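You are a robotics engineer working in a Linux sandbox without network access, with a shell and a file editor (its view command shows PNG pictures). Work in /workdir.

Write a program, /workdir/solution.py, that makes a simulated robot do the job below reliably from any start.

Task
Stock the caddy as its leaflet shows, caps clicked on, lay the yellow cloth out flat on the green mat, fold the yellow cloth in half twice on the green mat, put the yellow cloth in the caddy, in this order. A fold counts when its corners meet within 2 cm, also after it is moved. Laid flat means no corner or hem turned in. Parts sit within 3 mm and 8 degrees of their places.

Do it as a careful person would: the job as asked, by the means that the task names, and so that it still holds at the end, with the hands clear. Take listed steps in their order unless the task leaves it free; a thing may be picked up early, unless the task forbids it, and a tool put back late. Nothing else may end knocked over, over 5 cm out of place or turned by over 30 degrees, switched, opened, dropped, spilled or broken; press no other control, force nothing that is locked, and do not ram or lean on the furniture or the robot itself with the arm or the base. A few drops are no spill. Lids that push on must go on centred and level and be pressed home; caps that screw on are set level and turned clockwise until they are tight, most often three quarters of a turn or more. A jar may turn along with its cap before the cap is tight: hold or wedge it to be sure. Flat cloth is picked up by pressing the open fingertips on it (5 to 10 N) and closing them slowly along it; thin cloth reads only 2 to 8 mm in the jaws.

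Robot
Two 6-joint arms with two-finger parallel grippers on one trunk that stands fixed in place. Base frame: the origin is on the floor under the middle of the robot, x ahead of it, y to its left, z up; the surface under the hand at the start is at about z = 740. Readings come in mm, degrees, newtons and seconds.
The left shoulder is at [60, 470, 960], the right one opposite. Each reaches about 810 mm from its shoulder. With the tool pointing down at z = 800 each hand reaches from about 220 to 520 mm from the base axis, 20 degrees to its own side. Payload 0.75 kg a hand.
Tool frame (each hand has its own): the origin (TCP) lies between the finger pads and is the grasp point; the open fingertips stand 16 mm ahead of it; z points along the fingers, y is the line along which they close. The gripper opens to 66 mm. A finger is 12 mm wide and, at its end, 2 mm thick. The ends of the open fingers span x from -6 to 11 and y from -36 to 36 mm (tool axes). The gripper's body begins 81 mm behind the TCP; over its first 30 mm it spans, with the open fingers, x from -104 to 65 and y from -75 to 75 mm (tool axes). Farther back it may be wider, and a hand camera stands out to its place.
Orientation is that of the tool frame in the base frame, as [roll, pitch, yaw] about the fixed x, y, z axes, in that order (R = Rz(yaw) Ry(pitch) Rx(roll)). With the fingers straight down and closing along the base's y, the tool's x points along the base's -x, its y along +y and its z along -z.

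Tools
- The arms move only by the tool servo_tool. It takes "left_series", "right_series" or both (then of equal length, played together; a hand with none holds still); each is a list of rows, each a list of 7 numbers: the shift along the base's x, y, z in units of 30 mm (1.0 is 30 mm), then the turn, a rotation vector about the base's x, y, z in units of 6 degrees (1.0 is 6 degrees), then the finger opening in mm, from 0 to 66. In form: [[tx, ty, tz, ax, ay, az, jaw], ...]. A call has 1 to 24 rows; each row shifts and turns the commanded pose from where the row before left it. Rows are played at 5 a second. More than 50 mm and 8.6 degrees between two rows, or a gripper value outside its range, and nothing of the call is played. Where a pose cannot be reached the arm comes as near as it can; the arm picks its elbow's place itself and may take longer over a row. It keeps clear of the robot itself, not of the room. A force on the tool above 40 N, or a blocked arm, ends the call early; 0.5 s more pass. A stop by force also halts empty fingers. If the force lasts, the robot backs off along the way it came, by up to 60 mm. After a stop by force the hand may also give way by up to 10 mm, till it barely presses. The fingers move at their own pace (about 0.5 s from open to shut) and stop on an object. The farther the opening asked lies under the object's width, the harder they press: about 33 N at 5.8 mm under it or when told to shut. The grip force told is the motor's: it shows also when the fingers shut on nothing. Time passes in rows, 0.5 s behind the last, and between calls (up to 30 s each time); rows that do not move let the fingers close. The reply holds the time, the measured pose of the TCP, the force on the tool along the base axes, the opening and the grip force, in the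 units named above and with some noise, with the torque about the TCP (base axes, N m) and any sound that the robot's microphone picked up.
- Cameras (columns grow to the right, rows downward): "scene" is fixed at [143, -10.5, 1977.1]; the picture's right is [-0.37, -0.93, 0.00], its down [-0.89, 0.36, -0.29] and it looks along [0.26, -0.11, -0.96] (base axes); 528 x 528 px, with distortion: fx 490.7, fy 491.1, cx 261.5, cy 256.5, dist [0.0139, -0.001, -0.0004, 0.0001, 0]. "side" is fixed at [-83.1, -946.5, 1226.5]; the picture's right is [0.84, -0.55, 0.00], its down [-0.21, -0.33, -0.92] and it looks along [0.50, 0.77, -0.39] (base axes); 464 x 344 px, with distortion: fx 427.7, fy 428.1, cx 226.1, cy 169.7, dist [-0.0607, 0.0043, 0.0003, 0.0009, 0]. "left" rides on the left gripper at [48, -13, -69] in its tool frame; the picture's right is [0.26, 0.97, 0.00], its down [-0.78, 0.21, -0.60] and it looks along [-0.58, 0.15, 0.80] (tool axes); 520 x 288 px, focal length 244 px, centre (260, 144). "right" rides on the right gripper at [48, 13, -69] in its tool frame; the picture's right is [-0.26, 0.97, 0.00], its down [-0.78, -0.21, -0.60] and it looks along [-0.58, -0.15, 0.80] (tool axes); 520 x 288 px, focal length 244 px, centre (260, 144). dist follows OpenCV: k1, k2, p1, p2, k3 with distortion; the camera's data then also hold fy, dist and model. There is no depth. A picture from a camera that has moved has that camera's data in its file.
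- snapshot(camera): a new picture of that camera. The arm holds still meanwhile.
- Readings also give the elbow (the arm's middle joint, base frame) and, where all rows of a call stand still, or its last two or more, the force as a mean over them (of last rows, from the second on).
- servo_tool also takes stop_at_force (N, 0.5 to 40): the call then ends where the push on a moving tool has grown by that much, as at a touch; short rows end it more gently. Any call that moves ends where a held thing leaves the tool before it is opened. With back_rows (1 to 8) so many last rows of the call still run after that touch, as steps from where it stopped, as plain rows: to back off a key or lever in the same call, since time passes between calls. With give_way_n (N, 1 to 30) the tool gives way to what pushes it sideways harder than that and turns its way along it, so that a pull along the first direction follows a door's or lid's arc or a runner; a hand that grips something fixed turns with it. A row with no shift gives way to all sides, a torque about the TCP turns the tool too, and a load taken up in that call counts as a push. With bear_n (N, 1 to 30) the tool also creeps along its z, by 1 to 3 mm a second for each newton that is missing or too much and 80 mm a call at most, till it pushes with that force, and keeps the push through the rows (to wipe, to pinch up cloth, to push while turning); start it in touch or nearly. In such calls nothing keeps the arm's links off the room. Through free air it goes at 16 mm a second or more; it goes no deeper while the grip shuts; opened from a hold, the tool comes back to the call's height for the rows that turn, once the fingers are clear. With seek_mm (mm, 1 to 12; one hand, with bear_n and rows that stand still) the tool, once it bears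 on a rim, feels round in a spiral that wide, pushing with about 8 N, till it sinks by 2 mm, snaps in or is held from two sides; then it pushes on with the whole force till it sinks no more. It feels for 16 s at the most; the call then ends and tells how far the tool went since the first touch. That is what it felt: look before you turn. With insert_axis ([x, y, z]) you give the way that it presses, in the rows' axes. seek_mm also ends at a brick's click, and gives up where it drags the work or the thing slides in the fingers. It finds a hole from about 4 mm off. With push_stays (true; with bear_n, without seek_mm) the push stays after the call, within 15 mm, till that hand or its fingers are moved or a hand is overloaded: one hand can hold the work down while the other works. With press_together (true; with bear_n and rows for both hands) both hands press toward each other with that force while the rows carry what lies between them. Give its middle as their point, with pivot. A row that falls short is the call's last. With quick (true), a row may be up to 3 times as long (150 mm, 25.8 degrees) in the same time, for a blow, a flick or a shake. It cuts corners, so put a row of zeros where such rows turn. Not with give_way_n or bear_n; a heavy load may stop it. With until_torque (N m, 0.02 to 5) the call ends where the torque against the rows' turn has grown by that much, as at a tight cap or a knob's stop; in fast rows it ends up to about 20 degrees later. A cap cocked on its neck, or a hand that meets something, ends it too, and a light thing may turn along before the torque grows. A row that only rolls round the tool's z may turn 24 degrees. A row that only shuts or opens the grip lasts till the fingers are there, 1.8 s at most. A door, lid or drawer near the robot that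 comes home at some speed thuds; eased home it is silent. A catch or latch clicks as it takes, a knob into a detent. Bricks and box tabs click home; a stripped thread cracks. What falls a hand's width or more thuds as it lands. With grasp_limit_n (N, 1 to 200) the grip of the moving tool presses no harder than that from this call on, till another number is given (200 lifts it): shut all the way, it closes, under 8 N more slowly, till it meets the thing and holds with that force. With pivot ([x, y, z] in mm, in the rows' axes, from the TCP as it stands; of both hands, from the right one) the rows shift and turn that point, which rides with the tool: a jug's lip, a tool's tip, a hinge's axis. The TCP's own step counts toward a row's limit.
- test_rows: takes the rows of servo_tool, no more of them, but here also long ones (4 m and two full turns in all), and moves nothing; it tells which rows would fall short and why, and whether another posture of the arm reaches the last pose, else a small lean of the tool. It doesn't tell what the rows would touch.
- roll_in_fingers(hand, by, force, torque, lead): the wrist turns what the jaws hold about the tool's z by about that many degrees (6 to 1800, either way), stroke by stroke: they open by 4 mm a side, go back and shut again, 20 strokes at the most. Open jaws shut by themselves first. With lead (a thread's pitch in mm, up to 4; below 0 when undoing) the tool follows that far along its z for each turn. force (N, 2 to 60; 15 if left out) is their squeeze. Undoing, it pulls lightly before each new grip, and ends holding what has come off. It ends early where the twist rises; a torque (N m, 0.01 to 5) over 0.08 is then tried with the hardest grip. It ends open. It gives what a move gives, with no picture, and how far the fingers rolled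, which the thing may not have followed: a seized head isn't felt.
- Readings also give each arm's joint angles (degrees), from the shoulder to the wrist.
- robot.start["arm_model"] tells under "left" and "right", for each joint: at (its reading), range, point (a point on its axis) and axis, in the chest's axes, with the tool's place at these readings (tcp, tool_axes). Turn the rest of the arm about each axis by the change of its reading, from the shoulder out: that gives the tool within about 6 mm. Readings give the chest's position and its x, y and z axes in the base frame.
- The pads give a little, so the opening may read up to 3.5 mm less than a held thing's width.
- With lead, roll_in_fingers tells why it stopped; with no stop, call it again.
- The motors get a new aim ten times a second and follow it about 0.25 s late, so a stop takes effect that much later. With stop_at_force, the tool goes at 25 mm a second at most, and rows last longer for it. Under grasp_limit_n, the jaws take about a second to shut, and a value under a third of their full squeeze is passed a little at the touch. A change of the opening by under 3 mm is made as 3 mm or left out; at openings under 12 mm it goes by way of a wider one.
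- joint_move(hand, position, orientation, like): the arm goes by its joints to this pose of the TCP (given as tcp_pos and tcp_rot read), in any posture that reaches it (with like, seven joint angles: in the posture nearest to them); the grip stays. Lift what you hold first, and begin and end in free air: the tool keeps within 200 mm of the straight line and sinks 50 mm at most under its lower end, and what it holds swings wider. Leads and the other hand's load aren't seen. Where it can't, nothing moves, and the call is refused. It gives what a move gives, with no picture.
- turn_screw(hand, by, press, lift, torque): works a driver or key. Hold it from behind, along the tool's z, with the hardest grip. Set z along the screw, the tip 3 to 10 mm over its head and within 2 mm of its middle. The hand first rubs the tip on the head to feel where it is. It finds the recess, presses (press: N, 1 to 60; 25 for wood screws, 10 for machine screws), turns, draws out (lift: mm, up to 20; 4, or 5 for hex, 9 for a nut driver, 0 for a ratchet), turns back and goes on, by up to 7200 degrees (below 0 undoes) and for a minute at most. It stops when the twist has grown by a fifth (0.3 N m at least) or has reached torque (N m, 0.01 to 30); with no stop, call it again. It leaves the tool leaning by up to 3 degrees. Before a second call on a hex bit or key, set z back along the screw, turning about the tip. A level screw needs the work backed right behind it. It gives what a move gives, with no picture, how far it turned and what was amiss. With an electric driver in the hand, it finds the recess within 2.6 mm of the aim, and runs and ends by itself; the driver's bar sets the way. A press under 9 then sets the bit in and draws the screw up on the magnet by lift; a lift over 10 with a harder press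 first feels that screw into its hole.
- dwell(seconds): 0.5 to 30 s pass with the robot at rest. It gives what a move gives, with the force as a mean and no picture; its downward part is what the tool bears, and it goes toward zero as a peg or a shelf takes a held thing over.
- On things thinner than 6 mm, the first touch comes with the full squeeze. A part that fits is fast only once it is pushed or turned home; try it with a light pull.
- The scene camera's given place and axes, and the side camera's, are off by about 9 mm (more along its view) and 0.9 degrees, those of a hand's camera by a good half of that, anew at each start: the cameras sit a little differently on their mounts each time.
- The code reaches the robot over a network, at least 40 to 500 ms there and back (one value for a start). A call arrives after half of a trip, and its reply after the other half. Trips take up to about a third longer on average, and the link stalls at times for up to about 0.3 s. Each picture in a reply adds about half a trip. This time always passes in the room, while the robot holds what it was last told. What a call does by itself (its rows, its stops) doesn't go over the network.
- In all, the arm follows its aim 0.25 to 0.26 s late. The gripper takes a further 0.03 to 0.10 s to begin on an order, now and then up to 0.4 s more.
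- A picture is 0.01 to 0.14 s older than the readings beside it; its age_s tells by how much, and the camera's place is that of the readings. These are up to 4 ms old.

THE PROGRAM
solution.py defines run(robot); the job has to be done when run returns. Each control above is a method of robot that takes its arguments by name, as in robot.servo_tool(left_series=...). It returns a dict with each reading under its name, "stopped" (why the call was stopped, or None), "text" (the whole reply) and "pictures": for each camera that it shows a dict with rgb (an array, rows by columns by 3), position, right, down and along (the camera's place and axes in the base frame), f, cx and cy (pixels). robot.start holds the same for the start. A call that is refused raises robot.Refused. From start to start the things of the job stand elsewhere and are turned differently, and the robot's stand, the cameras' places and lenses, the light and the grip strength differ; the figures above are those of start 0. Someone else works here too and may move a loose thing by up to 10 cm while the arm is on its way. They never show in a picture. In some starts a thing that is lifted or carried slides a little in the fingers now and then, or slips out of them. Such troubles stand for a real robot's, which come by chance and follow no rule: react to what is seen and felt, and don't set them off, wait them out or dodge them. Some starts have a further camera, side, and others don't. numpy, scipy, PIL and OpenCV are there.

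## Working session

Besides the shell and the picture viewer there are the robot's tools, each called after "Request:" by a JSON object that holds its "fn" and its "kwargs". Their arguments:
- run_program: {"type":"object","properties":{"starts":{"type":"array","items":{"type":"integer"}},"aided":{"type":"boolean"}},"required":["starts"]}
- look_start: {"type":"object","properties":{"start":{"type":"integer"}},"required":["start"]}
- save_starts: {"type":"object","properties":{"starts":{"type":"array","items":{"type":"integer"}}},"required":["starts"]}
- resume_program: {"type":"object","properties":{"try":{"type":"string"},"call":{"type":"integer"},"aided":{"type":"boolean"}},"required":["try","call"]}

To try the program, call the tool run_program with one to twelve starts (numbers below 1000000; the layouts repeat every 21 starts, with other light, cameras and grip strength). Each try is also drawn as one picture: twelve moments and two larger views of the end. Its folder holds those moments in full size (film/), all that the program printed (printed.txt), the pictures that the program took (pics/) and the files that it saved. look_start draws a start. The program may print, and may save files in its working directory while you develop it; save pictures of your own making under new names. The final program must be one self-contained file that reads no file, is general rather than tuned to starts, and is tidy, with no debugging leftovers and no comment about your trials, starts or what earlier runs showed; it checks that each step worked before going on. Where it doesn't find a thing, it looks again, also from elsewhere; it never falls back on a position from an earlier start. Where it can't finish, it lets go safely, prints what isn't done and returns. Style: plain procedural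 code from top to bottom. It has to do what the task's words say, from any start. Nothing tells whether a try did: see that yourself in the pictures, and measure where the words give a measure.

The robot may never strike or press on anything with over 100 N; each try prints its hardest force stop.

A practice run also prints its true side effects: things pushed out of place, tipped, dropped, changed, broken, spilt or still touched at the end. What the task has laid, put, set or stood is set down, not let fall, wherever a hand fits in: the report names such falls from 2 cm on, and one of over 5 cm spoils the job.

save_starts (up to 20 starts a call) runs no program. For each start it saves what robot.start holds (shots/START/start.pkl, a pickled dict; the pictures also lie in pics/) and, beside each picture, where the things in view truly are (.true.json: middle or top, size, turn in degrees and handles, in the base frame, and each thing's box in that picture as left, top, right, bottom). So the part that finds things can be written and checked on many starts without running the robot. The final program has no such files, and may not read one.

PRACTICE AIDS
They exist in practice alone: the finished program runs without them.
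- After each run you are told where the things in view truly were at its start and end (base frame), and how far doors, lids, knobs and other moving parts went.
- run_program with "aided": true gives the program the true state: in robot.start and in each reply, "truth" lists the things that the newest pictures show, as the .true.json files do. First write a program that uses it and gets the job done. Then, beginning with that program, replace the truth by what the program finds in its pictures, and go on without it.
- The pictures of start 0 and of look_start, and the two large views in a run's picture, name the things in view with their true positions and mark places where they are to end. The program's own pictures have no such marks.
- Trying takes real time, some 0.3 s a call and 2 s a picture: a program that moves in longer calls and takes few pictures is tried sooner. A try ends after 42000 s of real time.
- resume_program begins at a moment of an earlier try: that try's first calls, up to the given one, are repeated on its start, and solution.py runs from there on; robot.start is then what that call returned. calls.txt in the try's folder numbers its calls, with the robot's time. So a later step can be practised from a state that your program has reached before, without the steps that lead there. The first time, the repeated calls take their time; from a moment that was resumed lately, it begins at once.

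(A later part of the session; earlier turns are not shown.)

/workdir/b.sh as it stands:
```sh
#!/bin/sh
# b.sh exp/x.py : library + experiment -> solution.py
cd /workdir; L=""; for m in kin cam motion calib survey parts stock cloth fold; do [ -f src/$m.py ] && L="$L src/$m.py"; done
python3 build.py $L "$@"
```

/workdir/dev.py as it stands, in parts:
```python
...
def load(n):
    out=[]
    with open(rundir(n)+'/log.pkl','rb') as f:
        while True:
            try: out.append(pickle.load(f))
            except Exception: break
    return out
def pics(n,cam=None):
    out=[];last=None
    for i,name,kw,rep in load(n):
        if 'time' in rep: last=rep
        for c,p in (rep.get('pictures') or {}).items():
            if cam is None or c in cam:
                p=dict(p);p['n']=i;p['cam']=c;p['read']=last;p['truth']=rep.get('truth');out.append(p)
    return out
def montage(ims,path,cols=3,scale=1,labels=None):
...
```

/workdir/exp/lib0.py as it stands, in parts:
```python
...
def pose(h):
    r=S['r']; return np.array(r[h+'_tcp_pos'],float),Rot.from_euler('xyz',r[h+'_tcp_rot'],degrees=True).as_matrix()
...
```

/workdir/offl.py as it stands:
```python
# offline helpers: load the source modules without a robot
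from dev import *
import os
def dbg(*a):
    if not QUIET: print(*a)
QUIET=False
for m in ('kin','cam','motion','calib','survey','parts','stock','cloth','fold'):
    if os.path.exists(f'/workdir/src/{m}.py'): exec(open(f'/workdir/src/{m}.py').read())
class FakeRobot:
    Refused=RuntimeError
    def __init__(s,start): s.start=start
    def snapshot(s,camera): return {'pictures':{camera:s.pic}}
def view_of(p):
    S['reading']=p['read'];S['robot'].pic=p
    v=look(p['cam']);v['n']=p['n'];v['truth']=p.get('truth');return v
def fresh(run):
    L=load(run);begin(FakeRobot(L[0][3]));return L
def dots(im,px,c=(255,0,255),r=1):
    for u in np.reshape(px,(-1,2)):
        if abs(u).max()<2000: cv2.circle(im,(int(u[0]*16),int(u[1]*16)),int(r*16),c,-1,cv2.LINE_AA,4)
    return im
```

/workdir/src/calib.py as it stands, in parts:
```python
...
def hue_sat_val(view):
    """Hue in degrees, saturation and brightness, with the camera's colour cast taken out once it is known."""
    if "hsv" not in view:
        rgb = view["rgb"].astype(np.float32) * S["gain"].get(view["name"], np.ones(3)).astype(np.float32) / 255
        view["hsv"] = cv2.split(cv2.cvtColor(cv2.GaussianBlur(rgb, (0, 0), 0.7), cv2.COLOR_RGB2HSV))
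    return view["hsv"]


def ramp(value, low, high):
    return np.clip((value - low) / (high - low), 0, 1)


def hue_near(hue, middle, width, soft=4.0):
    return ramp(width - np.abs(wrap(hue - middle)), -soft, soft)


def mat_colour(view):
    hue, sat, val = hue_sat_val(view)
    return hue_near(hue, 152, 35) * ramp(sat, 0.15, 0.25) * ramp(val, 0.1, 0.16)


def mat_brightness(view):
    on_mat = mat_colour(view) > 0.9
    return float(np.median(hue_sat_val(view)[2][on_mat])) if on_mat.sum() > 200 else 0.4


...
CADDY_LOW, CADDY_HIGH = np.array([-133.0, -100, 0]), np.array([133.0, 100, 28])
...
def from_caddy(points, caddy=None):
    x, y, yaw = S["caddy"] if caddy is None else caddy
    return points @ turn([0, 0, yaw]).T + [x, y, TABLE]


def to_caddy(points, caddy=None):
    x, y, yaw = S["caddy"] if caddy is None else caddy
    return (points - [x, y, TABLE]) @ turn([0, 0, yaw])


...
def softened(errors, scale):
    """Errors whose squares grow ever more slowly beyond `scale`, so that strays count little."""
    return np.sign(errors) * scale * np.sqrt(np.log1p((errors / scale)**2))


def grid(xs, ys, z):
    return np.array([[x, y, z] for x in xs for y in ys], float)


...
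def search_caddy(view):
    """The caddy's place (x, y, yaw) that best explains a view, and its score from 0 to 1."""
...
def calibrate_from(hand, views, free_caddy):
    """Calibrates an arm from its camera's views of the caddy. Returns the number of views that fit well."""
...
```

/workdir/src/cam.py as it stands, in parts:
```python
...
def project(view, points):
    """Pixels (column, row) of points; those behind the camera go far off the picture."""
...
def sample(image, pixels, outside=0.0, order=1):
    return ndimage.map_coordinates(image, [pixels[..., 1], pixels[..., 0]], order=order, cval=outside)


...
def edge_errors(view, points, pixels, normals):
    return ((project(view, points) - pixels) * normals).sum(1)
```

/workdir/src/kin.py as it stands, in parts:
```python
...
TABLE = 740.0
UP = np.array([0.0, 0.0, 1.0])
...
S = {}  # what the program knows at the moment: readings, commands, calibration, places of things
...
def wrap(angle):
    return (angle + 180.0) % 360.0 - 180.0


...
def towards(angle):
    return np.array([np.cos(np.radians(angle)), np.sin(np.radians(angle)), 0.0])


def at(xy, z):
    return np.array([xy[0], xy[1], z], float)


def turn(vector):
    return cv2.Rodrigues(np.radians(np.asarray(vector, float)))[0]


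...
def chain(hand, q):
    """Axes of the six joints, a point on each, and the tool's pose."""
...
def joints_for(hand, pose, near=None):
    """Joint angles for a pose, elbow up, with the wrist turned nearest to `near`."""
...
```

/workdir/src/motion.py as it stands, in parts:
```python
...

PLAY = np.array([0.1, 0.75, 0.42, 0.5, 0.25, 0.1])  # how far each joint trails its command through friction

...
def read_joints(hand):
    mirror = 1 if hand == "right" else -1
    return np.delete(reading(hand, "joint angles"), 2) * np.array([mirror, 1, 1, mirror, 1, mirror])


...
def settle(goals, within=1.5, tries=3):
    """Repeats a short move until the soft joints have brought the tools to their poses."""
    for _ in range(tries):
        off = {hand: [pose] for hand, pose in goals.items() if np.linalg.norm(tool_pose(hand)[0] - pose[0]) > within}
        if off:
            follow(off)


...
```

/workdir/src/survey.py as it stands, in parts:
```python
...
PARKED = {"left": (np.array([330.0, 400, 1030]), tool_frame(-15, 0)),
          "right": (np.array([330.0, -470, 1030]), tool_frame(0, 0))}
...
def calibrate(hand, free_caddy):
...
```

```bash
cd /workdir && cat > t6.py <<'E'
from offl import *
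import sys
for st in (1,5,13):
    L=fresh(f'runs/005_start{st}');h='right'
    q=read_joints(h);cmd=chain(h,q)[2];D=[]
    for n,name,kw,rep in L[1:]:
        if name=='servo_tool' and h+'_series' in kw:
            qc0=joints_for(h,cmd,q);qs=[qc0]
            for r in kw[h+'_series']:
                cmd=(cmd[0]+30*np.array(r[:3]),turn(6*np.array(r[3:6]))@cmd[1]);qs.append(joints_for(h,cmd,qs[-1]))
            S['reading']=rep;q0=q;q=read_joints(h)
            D.append((qs[-1]-q,q-q0,qs[-1]-qs[0]))
            if st==1: print(n,'lag',(qs[-1]-q).round(2),'moved',(q-q0).round(1),'cmd',(qs[-1]-qs[0]).round(1))
    D=np.array(D)
    print(st,[(np.median(D[D[:,1,j]>2,0,j]).round(2).item(),np.median(D[D[:,1,j]<-2,0,j]).round(2).item()) for j in range(6)])
E
python3 t6.py
```

```text
1 lag [ 0.46 -0.02  0.43 -0.6  -0.79  0.46] moved [-40.9 -23.1  30.2   0.6  -8.2 -40.7] cmd [-40.4 -23.1  30.6  -0.   -9.  -40.2]
3 lag [-0.26  0.94 -0.65 -0.11 -0.07  0.1 ] moved [ 48.6  13.8 -13.5  -1.3   0.8  41.6] cmd [ 47.9  14.8 -14.6  -0.8   1.5  41.2]
5 lag [-0.19  0.74 -0.97  0.71 -0.01  0.15] moved [ -0.4  26.1 -29.4   0.6   2.7  36.4] cmd [ -0.3  25.9 -29.7   1.4   2.8  36.5]
7 lag [-0.33 -0.56 -0.34 -0.1  -0.17 -0.28] moved [ -4.9  -9.3  33.9 -12.9 -35.  -25.2] cmd [ -5.  -10.6  34.5 -13.7 -35.2 -25.6]
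9 lag [ 0.08 -0.12  0.67 -0.66 -1.47  0.45] moved [-22.5 -21.7  27.6  22.  -14.8 -70.2] cmd [-22.1 -21.3  28.6  21.4 -16.1 -69.5]
11 lag [ 0.68  0.31 -0.07 -1.22 -0.72  0.94] moved [ -3.3  11.9 -27.6  -8.9  35.2 -20.2] cmd [ -2.7  12.3 -28.3  -9.5  35.9 -19.7]
13 lag [ 0.45  0.32 -0.03 -0.13 -0.17  0.26] moved [ 14.3  25.8 -48.5   3.3  42.1  49.7] cmd [ 14.1  25.8 -48.5   4.4  42.6  49. ]
15 lag [ 0.69 -1.05  0.65 -0.52 -0.34  0.4 ] moved [-25.7 -23.2  35.9  -3.9 -15.5  -6. ] cmd [-25.5 -24.6  36.6  -4.3 -15.7  -5.9]
17 lag [-0.14  0.54 -0.01 -0.3  -0.69 -0.23] moved [ 30.   12.3 -16.9   4.9   6.9  10.2] cmd [ 29.2  13.9 -17.6   5.1   6.5   9.6]
19 lag [ 0.23  0.49 -1.2  -0.79  0.02  0.12] moved [ 15.9  10.   -9.8  -6.4 -14.2 -14.6] cmd [ 16.3  10.  -11.   -6.9 -13.5 -14.2]
21 lag [ 0.27 -0.75  0.97 -0.66 -0.61  0.66] moved [-51.2 -45.5  46.6  -0.2  -9.9  -1.5] cmd [-51.2 -46.7  48.8  -0.1 -10.5  -1. ]
34 lag [ 1.16  0.08  0.86 -1.45 -0.91  2.14] moved [ 13.   -9.   38.3  -2.7 -43.5   9.8] cmd [ 13.9  -8.2  38.2  -3.5 -43.8  11.3]
36 lag [ 1.06  1.25  0.42 -1.43 -0.64  2.03] moved [ 0.5 -0.1  1.  -0.4 -0.7  0.8] cmd [ 0.4  1.1  0.6 -0.4 -0.4  0.7]
37 lag [ 0.69  1.45 -0.57 -1.32 -0.49  1.67] moved [ 0.   0.7 -0.3  0.1  0.7 -0.1] cmd [-0.4  0.9 -1.3  0.2  0.8 -0.5]
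39 lag [ 0.82  1.35 -1.01 -1.15 -0.66  1.19] moved [  0.1  18.5 -15.9   1.5  -3.5  -2.8] cmd [  0.2  18.4 -16.3   1.7  -3.7  -3.3]
41 lag [ 0.94  1.06 -0.82 -2.08 -0.46  2.4 ] moved [ 0.   0.2 -0.3 -0.8 -0.2 -1.5] cmd [ 0.1 -0.1 -0.1 -1.7 -0.  -0.3]
42 lag [ 0.81  0.3  -0.63 -1.53 -0.06  1.83] moved [ 0.3 -0.2  0.  -0.3  0.3  2. ] cmd [ 0.2 -1.   0.2  0.3  0.7  1.4]
44 lag [ 0.24  0.86 -0.52 -0.25 -0.02  0.05] moved [ 36.5  24.9 -43.9   4.7  60.9  -4.8] cmd [ 35.9  25.5 -43.8   6.   60.9  -6.6]
46 lag [ 0.25 -0.76  0.48 -0.58 -0.63  0.1 ] moved [ 0.  -0.1  0.3 -1.   0.2  0. ] cmd [ 0.  -1.7  1.3 -1.3 -0.4  0. ]
47 lag [ 0.26 -0.67  0.49 -0.22 -0.84  0.14] moved [ 0.  -0.4  0.3  1.3 -0.5  0. ] cmd [ 0.  -0.3  0.3  1.7 -0.7  0. ]
49 lag [ 0.3   0.73 -0.59 -0.98 -0.47  0.96] moved [  9.7   6.7   1.4  -3.9 -49.    0.2] cmd [  9.7   8.1   0.3  -4.7 -48.6   1. ]
51 lag [ 0.39 -0.07 -1.32 -0.65  0.48  0.97] moved [ 0.   0.  -1.3  1.3  0.  -0.1] cmd [ 0.1 -0.8 -2.   1.6  1.  -0.1]
52 lag [ 0.5  -0.89 -0.86 -1.26  0.62  0.78] moved [ 0.  -0.1 -0.1 -1.   0.4  0.2] cmd [ 0.1 -0.9  0.4 -1.6  0.5  0. ]
54 lag [ 0.45  0.15 -0.34 -0.28  0.27  0.25] moved [  4.   13.1 -40.2   3.3  63.3   0.7] cmd [  3.9  14.1 -39.7   4.3  63.    0.2]
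56 lag [ 0.53 -1.64  0.8  -0.74 -0.63  0.26] moved [ 0.  -0.7  1.6 -0.9 -0.5  0.1] cmd [ 0.1 -2.5  2.7 -1.4 -1.4  0.1]
57 lag [ 0.56 -1.46  0.42 -0.21 -0.24  0.2 ] moved [ 0.  -0.4  0.5  1.  -0.7  0. ] cmd [ 0.  -0.2  0.1  1.5 -0.3 -0.1]
59 lag [ 0.51 -1.42  1.   -0.36 -0.29 -0.02] moved [-8.4 -8.1 17.3  0.4 -0.6  0.1] cmd [-8.4 -8.1 17.9  0.2 -0.7 -0.1]
61 lag [ 0.4  -0.59  0.53 -0.61 -0.15  0.04] moved [ 0.4 -0.1  1.1 -0.7 -0.3 -0.3] cmd [ 0.3  0.7  0.6 -0.9 -0.2 -0.2]
62 lag [ 0.19  0.29 -0.43 -0.17 -0.    0.27] moved [-0.1  0.3 -0.5  0.8  0.4  0.1] cmd [-0.3  1.2 -1.5  1.2  0.6  0.3]
1 [(0.27, 0.46), (0.64, -0.56), (0.67, -0.52), (-0.28, -0.89), (-0.09, -0.61), (0.15, 0.43)]
5 [(0.21, 0.4), (0.55, -0.14), (0.97, -0.36), (-0.79, -1.21), (-0.18, -1.15), (0.37, 0.08)]
13 [(0.29, 0.26), (0.48, -0.42), (0.65, -0.45), (-0.37, -1.01), (0.07, -0.67), (0.22, 0.1)]
```

```bash
cd /workdir && sed -i 's/PLAY = np.array(\[0.1, 0.75, 0.42, 0.5, 0.25, 0.1\])/PLAY = np.array([0.0, 0.55, 0.55, 0.3, 0.3, 0.0])/' src/motion.py
cat > t7.py <<'E'
# calibrate runs/005 offline and store views
from offl import *
import pickle
QUIET=True
for st in (0,1,5,8,9,11,13,17):
    r=f'runs/005_start{st}';L=fresh(r);P=[p for p in pics(r) if p['n']>0]
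    sc=view_of(P[0]);R=[view_of(p) for p in P[1:7]]
    S['caddy']=search_caddy(R[0])[0]
    R,_=calibrate_from('right',R,1)
    R+=[view_of(p) for p in P[7:10]]
    Lv,_=calibrate_from('left',[view_of(p) for p in P[10:14]],0)
    close=[view_of(p) for p in P[14:] if p['cam']=='right']
    for v in R+Lv+close+[sc]: v.pop('hsv',None); v.get('raw',{}).pop('hsv',None)
    T={t['name']:t for t in L[0][3]['truth']}
    pickle.dump((R,Lv,close,sc,T,{k:S[k] for k in('caddy','model','gain','fingers')}),open(f'/tmp/sv{st}.pkl','wb'))
    if st==5: montage([v['rgb'][::-1,::-1] for v in R+Lv[:1]+close[:5]],'v/a.jpg',3,1)
E
time python3 t7.py
```

```text
calib right [-0.   0.3 -0.1 -0.   1.3 -2.   0.   0.  -0.9 -0.6 -0.3  0.3 -3.3  2.2  2.7] [ 494.2 -308.1    0.2] [162 139 140  84  94 164] [162 139 142  86  94 165] [1.04, 0.98, 0.99]
calib left [-0.5  0.3 -0.1  1.9 -1.2  2.6 -8.3 -1.4 -0.7  0.3  0.7 -0.4  0.5 -3.  -6.4] [ 494.2 -308.1    0.2] [155 133 108 120] [155 133 111 120] [1.03, 0.98, 0.99]
calib right [-0.   0.1 -0.4  2.   2.7  0.4 -0.  -0.  -3.6  0.1  0.2  0.1  0.9 -0.9  6.9] [ 488.6 -253.3    0.5] [176 188 157 170 136 186] [180 188 157 170 136 188] [1.0, 0.98, 1.02]
calib left [-0.7  0.2 -0.2  4.1  2.9  3.5 -6.4 -1.7 -0.4  0.2  0.2 -0.7 -2.5  1.1 -3.4] [ 488.6 -253.3    0.5] [192 172 159 180] [193 172 160 182] [0.98, 0.99, 1.03]
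calib right [-0.   0.7 -0.8 -6.4 -0.9  0.3 -0.   0.  -2.6 -0.4 -0.4 -0.1  1.4  2.7 -0.3] [ 512.3 -275.5   -1.8] [135 128 135 110 106 148] [143 133 143 117 106 157] [1.05, 0.98, 0.98]
calib left [-1.4  0.7 -1.1 -0.6 -0.7  0.2 27.3 -4.5 -0.5 -0.1  0.1 -0.4  3.  -3.2 11.2] [ 512.3 -275.5   -1.8] [173 193 169 158] [174 193 169 158] [1.03, 0.98, 0.99]
calib right [-0.   0.4 -0.9  2.1  1.5  0.4  0.   0.  -2.5  0.4 -0.2  0.2 -1.1  1.   4.4] [ 495.1 -253.6    0.6] [246 204 193 166 178 257] [246 204 194 166 178 257] [0.97, 0.99, 1.04]
calib left [ 1.1 -0.2 -0.6 -2.3  1.7 -2.  -8.2  1.5 -1.2 -0.4 -0.1  0.2  3.1  0.7 -3.4] [ 495.1 -253.6    0.6] [170 153 167 127] [170 154 167 136] [1.0, 1.0, 1.0]
calib right [-0.   0.3 -0.4  0.6  0.1 -1.3  0.  -0.  -1.3 -0.3  0.3  0.3 -1.5 -1.5 -4.4] [ 499.1 -257.7    0.2] [193 194 160 158 134 214] [195 194 160 158 135 214] [0.96, 0.97, 1.08]
calib left [  0.1   0.5  -0.6   0.3  -2.4   1.5 -12.   -0.6  -0.5   0.2   0.3  -0.   -5.6  -1.   -1.1] [ 499.1 -257.7    0.2] [174 163 148 155] [175 163 148 155] [0.97, 0.97, 1.06]
calib right [ 0.   0.1 -0.  -1.1  1.6  2.1 -0.  -0.  -1.9 -0.2 -0.3 -0.3  5.7 -0.8 -2.2] [ 495.5 -163.1   -0.1] [182 162 145 119 130 167] [194 162 145 119 132 183] [0.96, 1.0, 1.05]
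calib left [ 0.4  0.2 -0.3 -0.8  0.6  1.3 -2.5 -3.9 -1.   0.3  0.2 -0.2  0.5 -1.1  8.5] [ 495.5 -163.1   -0.1] [168 167 175 175] [169 168 175 175] [1.0, 0.98, 1.02]
calib right [ 0.   0.2 -0.4 -0.3  1.7  2.1 -0.  -0.  -3.1  0.   0.1 -0.2 -2.1 -0.3 -3.9] [ 494.9 -261.5   -0.4] [208 204 159 145 145 196] [209 204 160 145 146 196] [1.01, 0.97, 1.01]
calib left [-1.2  0.2 -0.   2.8  1.2  4.1  4.9 -4.1 -1.2  0.6  0.5 -0.3 -4.7 -0.   1.5] [ 494.9 -261.5   -0.4] [173 158 156 153] [181 159 156 155] [1.02, 0.97, 1.01]
calib right [ 0.   0.3 -0.5 -1.1  1.1 -0.6  0.  -0.  -2.3 -0.5  0.2  0.8 -1.9 -5.1 -6.2] [ 497.2 -261.8   -0.3] [198 180 164 134 130 189] [211 181 165 136 132 190] [0.98, 0.99, 1.04]
calib left [-0.9  0.3 -0.8  1.8 -1.5  1.1 -4.8 -4.2 -1.6 -0.1 -0.  -0.5  4.8 -3.1 -2. ] [ 497.2 -261.8   -0.3] [161 141 124 140] [161 142 125 140] [1.03, 0.98, 0.99]
real	0m40.860s
user	0m49.363s
sys	0m0.271s
```

View /workdir/v/a.jpg

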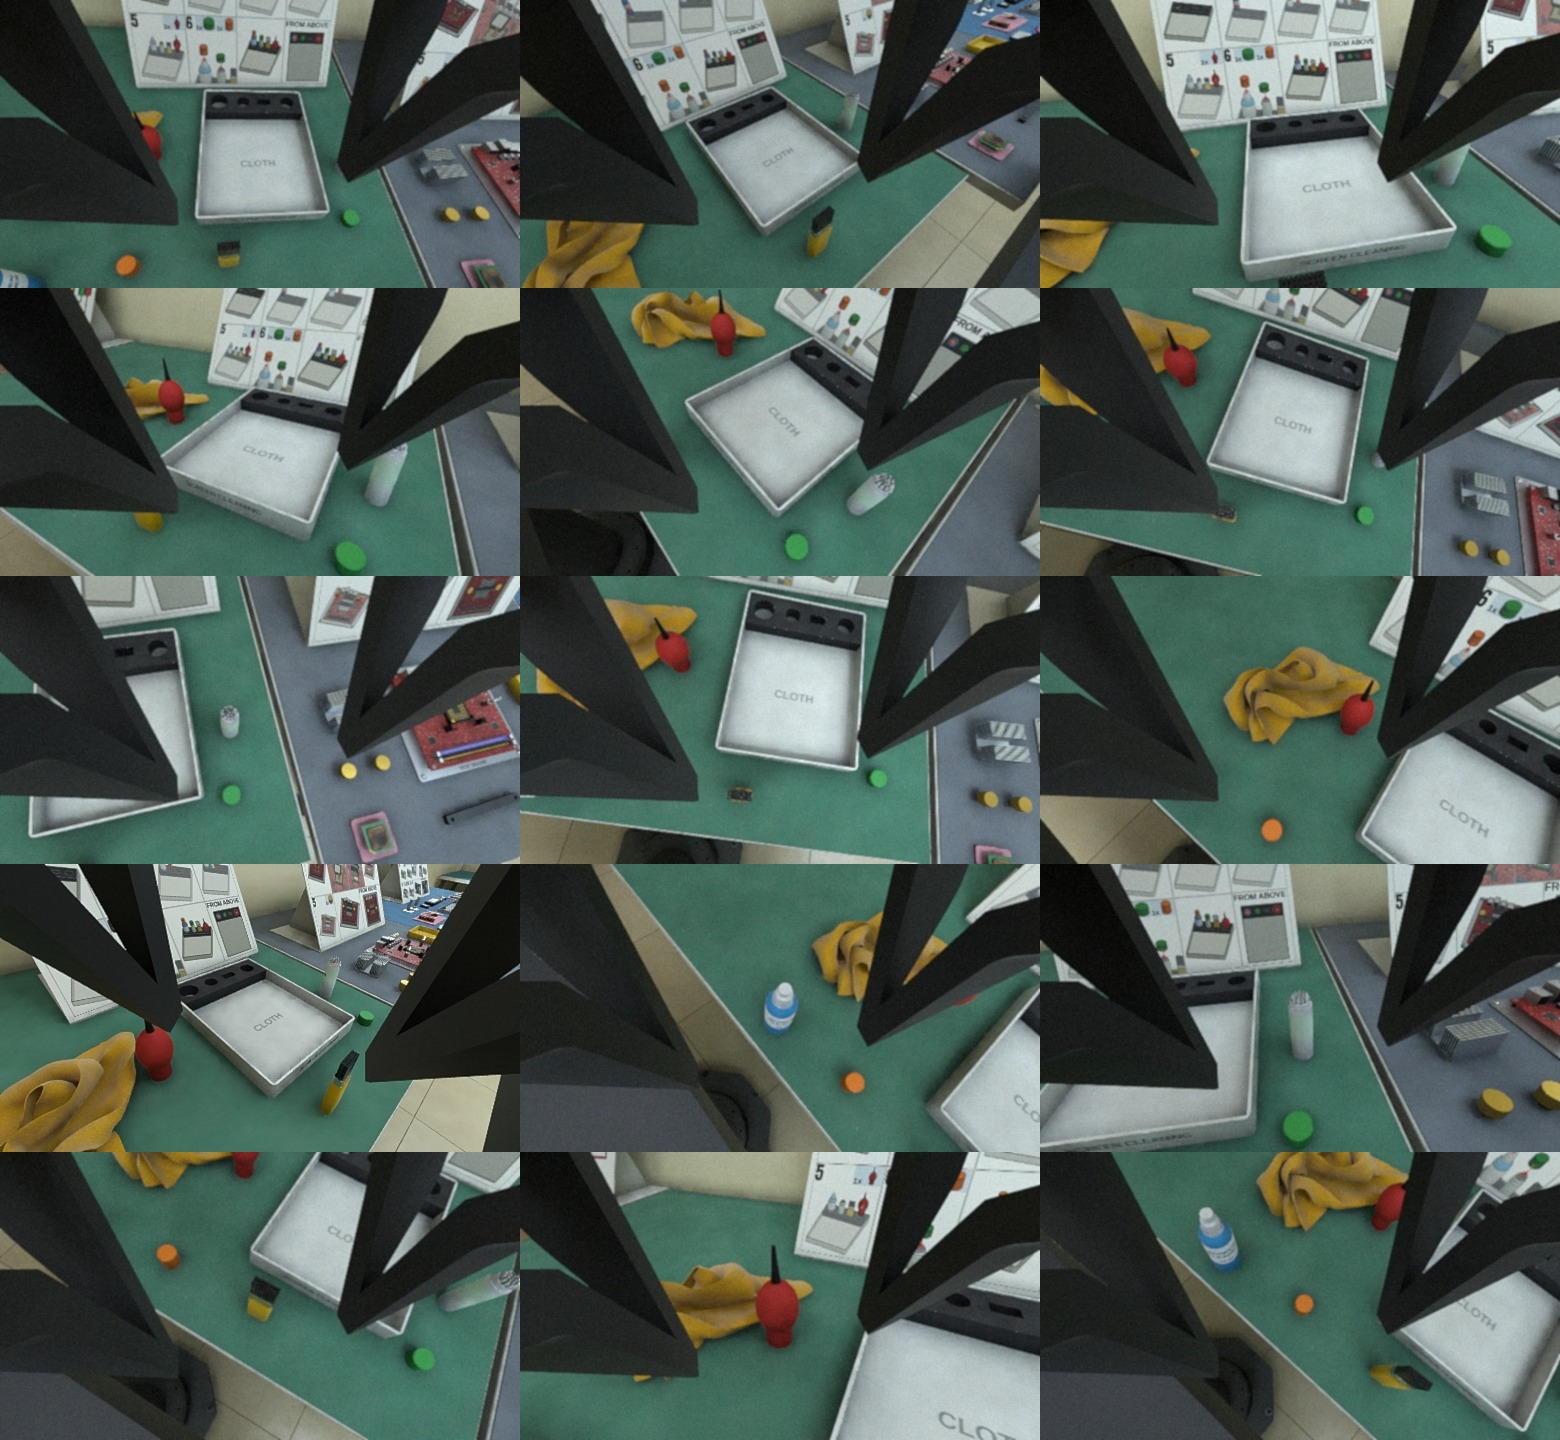

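```bash
cd /workdir && cat > src/parts.py <<'E'

# ---------------------------------------------------------------- finding the parts

# Profiles from the foot up: height, radius and the colour above that height. The brush is flat: 27 by 14.
PROFILES = {
    "bottle": [(0, 17, "blue"), (28, 17, "pale"), (68, 17, "blue"), (75, 16.5, "blue"), (82, 11, "pale"),
               (86, 11, "pale"), (87, 9, "pale"), (96, 9, "pale"), (97, 6, "pale"), (106, 6, "pale")],
    "tube": [(0, 12, "pale"), (72, 12, "pale"), (73, 11, "pale"), (76, 11, "pale"), (77, 8, "any"), (83, 8, "any")],
    "brush": [(0, 7, "yellow"), (60, 7, "any"), (70, 7, "dark"), (71, 5.5, "dark"), (90, 5.5, "dark")],
    "puffer": [(0, 14, "red"), (26, 14, "red"), (32, 18, "red"), (40, 20.4, "red"), (48, 21, "red"), (57, 19.6, "red"),
               (65, 16, "red"), (71, 11, "red"), (75, 4.5, "dark"), (112, 1.5, "dark")],
    "lid": [(0, 13, "green"), (16, 13, "green")],
    "cap": [(0, 11, "orange"), (24, 11, "orange")]}
BRUSH_FLAT = 6.5  # by how much its half width exceeds its half thickness
HUES = {"blue": (205, 22, 0.5), "red": (0, 13, 0.6), "orange": (23, 9, 0.45), "yellow": (45, 10, 0.62),
        "green": (122, 17, 0.45), "cloth": (40, 17, 0.4)}


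def colour_map(view, colour):
    """How much each pixel looks like a colour, from 0 to 1."""
    maps = view.setdefault("maps", {})
    if colour not in maps:
        hue, sat, val = hue_sat_val(view)
        level = mat_brightness(view)
        if colour == "mat":
            maps[colour] = mat_colour(view) * (1 - colour_map(view, "green"))
        elif colour == "any":
            maps[colour] = 1 - colour_map(view, "mat")
        elif colour == "pale":
            maps[colour] = ramp(sat, 0.3 + 0.12 * hue_near(hue, 80, 45), 0.2) * ramp(val, 0.5 * level, 0.7 * level)
        elif colour == "dark":
            maps[colour] = ramp(val, 0.75 * level, 0.55 * level) * ramp(sat, 0.55, 0.4)
        else:
            middle, width, least = HUES[colour]
            maps[colour] = hue_near(hue, middle, width) * ramp(sat, least - 0.08, least + 0.08) * ramp(val, 0.08, 0.13)
    return maps[colour]


def height_of(name):
    return PROFILES[name][-1][0]


def section(name, z):
    """Radius and colour at a height."""
    heights, radii, colours = zip(*PROFILES[name])
    return np.interp(z, heights, radii), colours[np.searchsorted(heights, z, "right") - 1]


def rings(name, step=4.0):
    """Points on a part's surface in its own frame, ring above ring."""
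    heights = np.union1d([row[0] for row in PROFILES[name]], np.arange(0, height_of(name), step))
    round_ = np.array([towards(a) for a in np.arange(0, 360, 7.5)])
    square = round_ / np.abs(round_).max(1, keepdims=True)
    radii = [section(name, z)[0] for z in heights]
    return np.array([(square * [r, r + BRUSH_FLAT, 0] if name == "brush" else r * round_) + z * UP
                     for r, z in zip(radii, heights)])


def part_evidence(view, name, feet):
    """For each place of the foot: how far a view speaks for the part standing there, and how much of it is in sight."""
    facing = at((view["t"] - feet).T, np.zeros(len(feet))).T
    facing /= np.maximum(np.linalg.norm(facing, axis=1, keepdims=True), 1e-6)
    across = np.cross(facing, UP)
    total, seen, levels = np.zeros(len(feet)), np.zeros(len(feet)), np.linspace(0.1, 0.92, 7) * height_of(name)
    for z in levels:
        radius, colour = section(name, z)
        like, mat = colour_map(view, colour), colour_map(view, "mat")
        wide = radius + 4 + (BRUSH_FLAT + 2) * (name == "brush") + 0.3 * radius
        inside = project(view, feet + z * UP + radius * np.array([0.6 * facing + k * across for k in (-0.5, 0.5)]))
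        outside = project(view, feet + z * UP + wide * np.array([-across, across]))
        free = sample(view["free"], inside, order=0).mean(0)
        total += free * ((sample(like, inside) - 0.7 * sample(mat, inside)).mean(0)
                         - 0.8 * (sample(like, outside) * sample(view["free"], outside, order=0)).mean(0))
        seen += free
    return total / len(levels), seen / len(levels)


def search_part(name, views, near=None, reach=0):
    """The likeliest place of a part's foot on the mat and its score, over all the mat or near a place."""
    x, y, _ = S["caddy"]
    if near is None:
        feet = grid(np.arange(230, x + 160, 6), np.arange(y - 300, y + 480, 6), TABLE)
        feet = feet[(np.abs(to_caddy(feet)[:, :2]) > CADDY_HIGH[:2] + 5).any(1)]
    else:
        feet = near + grid(*[np.arange(-reach, reach + 1, 3)] * 2, 0)
    for fine in (grid(*[np.arange(-6, 7, 1)] * 2, 0), None):
        evidence = np.array([part_evidence(view, name, feet) for view in views])
        scores = evidence[:, 0].sum(0) / (evidence[:, 1].sum(0) + 0.08 * len(views))
        best = feet[scores.argmax()]
        if fine is not None:
            feet = best + fine
    return best, scores.max()


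def silhouette(view, points):
    """Those points of a stack of rings that lie on its outline in a view: their indices, pixels and normals."""
    pixels = project(view, points)
    low = np.clip(pixels.reshape(-1, 2).min(0), -300, 800) - 8
    scaled = np.clip((pixels - low) * 3, 0, 3000)
    mask = np.zeros(tuple(scaled.reshape(-1, 2).max(0)[::-1].astype(int) + 24), np.uint8)
    for pair in zip(scaled, scaled[1:]):
        cv2.fillConvexPoly(mask, cv2.convexHull(np.rint(np.vstack(pair)).astype(np.int32)), 1)
    depth = cv2.distanceTransform(mask, cv2.DIST_L2, 5)
    scaled = scaled.reshape(-1, 2)
    chosen = np.flatnonzero(sample(depth, scaled) < 1.8)
    slope = np.gradient(cv2.GaussianBlur(mask.astype(np.float32), (0, 0), 4))
    normals = -np.c_[sample(slope[1], scaled[chosen]), sample(slope[0], scaled[chosen])]
    normals /= np.maximum(np.linalg.norm(normals, axis=1, keepdims=True), 1e-9)
    _, spread = np.unique(np.rint(scaled[chosen] / 6), axis=0, return_index=True)
    return chosen[spread], pixels.reshape(-1, 2)[chosen[spread]], normals[spread]


def part_edges(view, name, pose, radius):
    """Points of a part's outline in its own frame, the pixels where its colours end near them, and normals."""
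    own = rings(name)
    chosen, start, normals = silhouette(view, own @ pose[1].T + pose[0])
    points = own.reshape(-1, 3)[chosen]
    steps = np.arange(-radius - 2, radius + 2.01, 0.5)
    line = start[:, None] + steps[:, None] * normals[:, None]
    rgb = cv2.GaussianBlur(view["rgb"].astype(np.float32), (0, 0), 0.7)
    profile = np.stack([sample(rgb[..., c], line) for c in range(3)], -1)
    change = np.linalg.norm(profile[:, 5:-3] - profile[:, 3:-5], axis=2)
    like = sample(np.max([colour_map(view, row[2]) for row in PROFILES[name] if row[2] != "any"], 0), line)
    free = sample(view["free"], line, order=0)
    change *= free[:, 8:] * free[:, :-8]
    steps = steps[4:-4]
    strength = change * (0.1 + like[:, :-8]) * (1.25 - like[:, 8:]) * np.exp(-0.7 * (steps / radius)**2)
    row, best = np.arange(len(points)), np.clip(strength.argmax(1), 1, len(steps) - 2)
    before, peak, after = change[row, best - 1], change[row, best], change[row, best + 1]
    offset = steps[best] + 0.5 * np.clip(0.5 * (before - after) / np.minimum(before - 2 * peak + after, -1e-6), -1, 1)
    in_sight = free[:, free.shape[1] // 2] > 0
    found = (strength[row, best] > 3) & in_sight
    return (points[found], (start + offset[:, None] * normals)[found], normals[found]), in_sight.sum()


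def fit_part(name, views, pose_for, spread, start, radii=(6, 4, 2.5)):
    """Fits the numbers that `pose_for` turns into a pose. Returns them and the share of the outline that agrees."""
    x = np.array(start, float)

    def errors(x):
        p, R = pose_for(x)
        return np.concatenate([edge_errors(view, e[0] @ R.T + p, *e[1:]) for view, (e, _) in zip(views, edges)])

    for radius in radii:
        edges = [part_edges(view, name, pose_for(x), radius) for view in views]
        x = least_squares(lambda x: np.r_[softened(errors(x), radius / 4), (x - start) / spread], x, x_scale=spread).x
    return x, (np.abs(errors(x)) < 1.3).sum() / max(sum(count for _, count in edges), 25)


def standing(x):
    return at(x, TABLE), turn([0, 0, x[2]])


def fit_standing(name, views, foot):
    """Place and yaw of a part that stands near `foot`, and how well that fits."""
    fits = [fit_part(name, views, standing, np.array([8, 8, 40.0]), [foot[0], foot[1], yaw])
            for yaw in (np.arange(-75, 90, 30) if name == "brush" else [0])]
    return max(fits, key=lambda fit: fit[1])
E
cat > t8.py <<'E'
from offl import *
import pickle,time
N=dict(bottle='blue spray bottle',tube='swab tube',brush='yellow dusting brush',puffer='red air puffer',cap='orange spray cap',lid='green swab lid')
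ims=[];lab=[]
for st in (0,1,5,8,9,11,13,17):
    fresh(f'runs/005_start{st}')
    R,Lv,close,sc,T,s=pickle.load(open(f'/tmp/sv{st}.pkl','rb'));S.update(s)
    c=np.array(T['white cleaning caddy']['centre']);t0=time.time();out=[]
    for name,full in N.items():
        true=from_caddy(at(np.array(T[full]['centre'])-c,0))
        p,score=search_part(name,R+Lv)
        o=f"{name} {(p-true)[:2].round()} {score:.2f}"
        if close:
            v=max(close,key=lambda v:part_evidence(v,name,true[None])[1][0]/np.linalg.norm(v['t']-true))
            q,sc2=search_part(name,[v],true+[5,4,0],24)
            x,g=fit_standing(name,[v],q)
            o+=f" >{(x[:2]-true[:2]).round(1)} {sc2:.2f} {g:.2f}"+(f" yaw {wrap(2*(x[2]-S['caddy'][2]-T[full]['yaw']-90))/2:.1f}" if name=='brush' else '')
            if st in (0,5,9,13):
                im=cv2.resize(v['rgb'],None,fx=2,fy=2,interpolation=cv2.INTER_CUBIC);p,Rr=standing(x);_,px,_=silhouette(v,rings(name)@Rr.T+p);dots(im,px*2+.5,r=.7)
                m=(px.mean(0)*2).astype(int);ims.append(cv2.getRectSubPix(im,(240,280),(float(m[0]),float(m[1])))[::-1,::-1])
        out.append(o)
    print(st,round(time.time()-t0,1),' | '.join(out))
montage(ims,'v/a.jpg',6,1)
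E
python3 t8.py
```

```text
0 4.2 bottle [ 0. -2.] 0.50 >[-1.4 -0.4] 0.75 0.87 | tube [-2. -3.] 0.74 >[-0.9 -0.8] 0.93 0.93 | brush [0. 5.] 0.59 >[-1.  0.] 0.26 0.74 yaw 2.4 | puffer [1. 1.] 0.74 >[2.1 1.8] 0.87 0.90 | cap [-3. -6.] 0.78 >[-1.7 -0.8] 0.93 1.00 | lid [-0.  2.] 0.61 >[-0.2  2. ] 0.82 0.93
1 4.0 bottle [ 3. -0.] 0.48 >[ 1.5 -1.7] 0.78 0.72 | tube [-1.  3.] 0.67 >[ 1.7 -0.7] 0.93 0.96 | brush [-1.  4.] 0.58 >[-1.4 -1.3] 0.74 0.68 yaw -1.1 | puffer [ 0. -0.] 0.56 >[-0.7 -1.5] 0.91 0.96 | cap [-0.  1.] 0.79 >[-0.8 -2.1] 0.93 0.98 | lid [ 1. -1.] 0.67 >[1.  0.8] 0.93 0.91
5 3.8 bottle [ -69. -266.] 0.29 >[-0.9 -2. ] 0.75 0.86 | tube [-2. -0.] 0.65 >[-0.1 -2.4] 0.93 0.98 | brush [-0.  5.] 0.53 >[-1.2 -2.2] 0.80 0.70 yaw 12.1 | puffer [ 0. -0.] 0.74 >[-0.4 -1.7] 0.86 0.96 | cap [-1.  1.] 0.66 >[-0.9 -1.1] 0.93 0.94 | lid [ 2. -1.] 0.68 >[-0.5 -2.9] 0.93 0.96
8 4.1 bottle [ 1. -0.] 0.54 >[ 0.7 -0.4] 0.70 0.80 | tube [-138.  214.] 0.58 >[1.6 0.6] 0.56 0.83 | brush [1. 5.] 0.41 >[-0.4 -6. ] 0.66 0.51 yaw 4.3 | puffer [-1. -1.] 0.67 >[ 0.3 -1.6] 0.86 0.95 | cap [ 0. -1.] 0.69 >[ 0.7 -0.6] 0.89 1.00 | lid [1. 1.] 0.76 >[ 1.5 -1.8] 0.85 0.92
9 4.4 bottle [-0. -2.] 0.53 >[ 0.7 -1. ] 0.91 0.91 | tube [2. 0.] 0.70 >[ 0.7 -0.2] 0.93 0.98 | brush [-0.  3.] 0.52 >[2.3 3.8] 0.86 0.60 yaw 46.7 | puffer [-2.  4.] 0.59 >[ 0.9 -0.9] 0.79 1.00 | cap [-0.  3.] 0.79 >[ 0.3 -0.5] 0.93 1.00 | lid [1. 2.] 0.52 >[ 0.6 -0.9] 0.93 0.98
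11 3.5 bottle [1. 2.] 0.51 | tube [-2.  1.] 0.69 | brush [0. 7.] 0.58 | puffer [ 1. -1.] 0.64 | cap [-0. -0.] 0.81 | lid [1. 2.] 0.53
13 4.4 bottle [-0.  1.] 0.59 >[-5.5 -4.6] 0.66 0.65 | tube [-3. -2.] 0.81 >[-0.2 -1.9] 0.93 1.00 | brush [-1.  0.] 0.66 >[-0.3 -0.6] 0.85 0.80 yaw -28.6 | puffer [ 1. -1.] 0.70 >[-0.  -2.3] 0.86 0.97 | cap [ 0. -0.] 0.78 >[-0.  -1.1] 0.93 0.95 | lid [2. 1.] 0.57 >[ 0.4 -0.7] 0.93 0.98
17 4.0 bottle [-1. -0.] 0.69 >[-0.8 -1.1] 0.89 0.89 | tube [ 3. -0.] 0.81 >[-1.3 -0.7] 0.93 0.91 | brush [-1.  1.] 0.67 >[ 0.5 -0.5] 0.86 0.77 yaw 2.7 | puffer [ 1. -1.] 0.63 >[ 0.6 -1.5] 0.90 0.97 | cap [ 0. -1.] 0.85 >[ 2.  -1.7] 0.93 0.83 | lid [1. 1.] 0.46 >[-0.7 -0.7] 0.93 0.91
```

View /workdir/v/a.jpg

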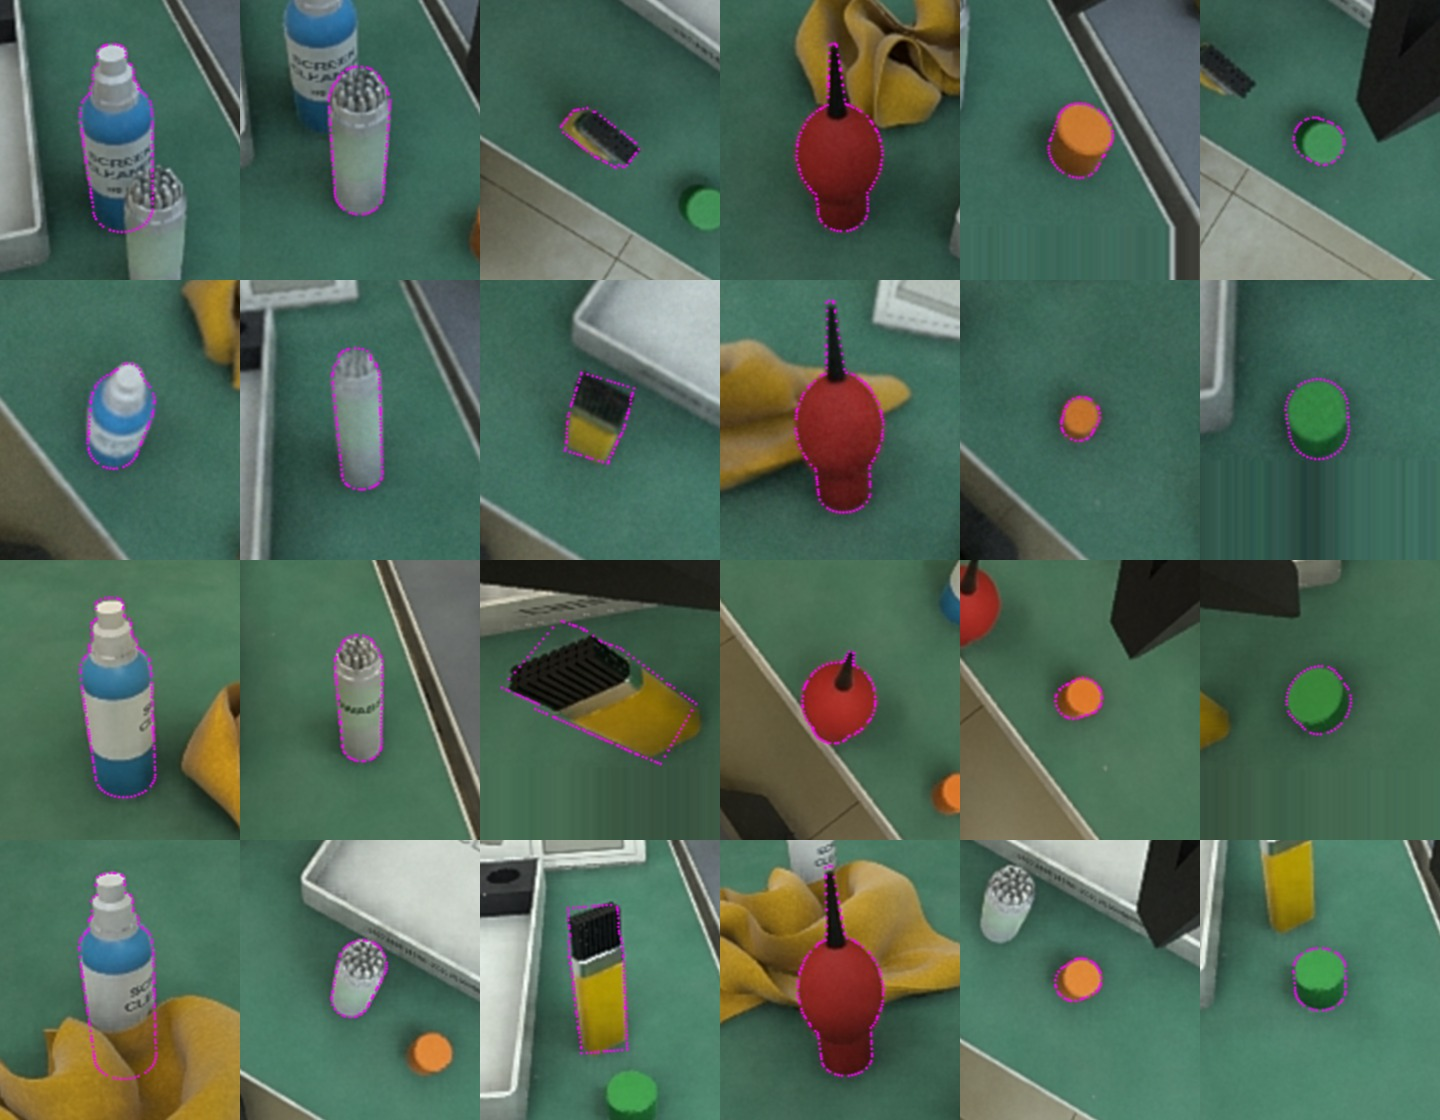

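```bash
cd /workdir && cat > t9.py <<'E'
from offl import *
import pickle
ims=[]
for st in (0,1,5,8,9,13,17):
    fresh(f'runs/005_start{st}')
    R,Lv,close,sc,T,s=pickle.load(open(f'/tmp/sv{st}.pkl','rb'));S.update(s)
    c=np.array(T['white cleaning caddy']['centre']);t=T['yellow dusting brush']
    true=from_caddy(at(np.array(t['centre'])-c,0));Rr=turn([0,0,S['caddy'][2]+t['yaw']+90])
    for v in close+R+Lv:
        d=np.linalg.norm(v['t']-true-[0,0,45])
        if part_evidence(v,'brush',true[None])[1][0]>.99:
            k=d/244*0.28*0+0; sc_=3.2*d/244
            P=rings('brush')[[0,15,18,-1]]@Rr.T+true;px=project(v,P);m=px.reshape(-1,2).mean(0)
            M=np.array([[sc_,0,160-sc_*m[0]],[0,sc_,190-sc_*m[1]]]);im=cv2.warpAffine(v['rgb'],M,(320,380),flags=cv2.INTER_CUBIC)
            dots(im,px[:,6::12]*sc_+M[:,2],r=1.5);ims.append((d,im[::-1,::-1]))
ims=[i for d,i in sorted(ims,key=lambda a:a[0])[:10]]
montage(ims,'v/a.jpg',5,1)
E
python3 t9.py
```

```text
(no output)
```

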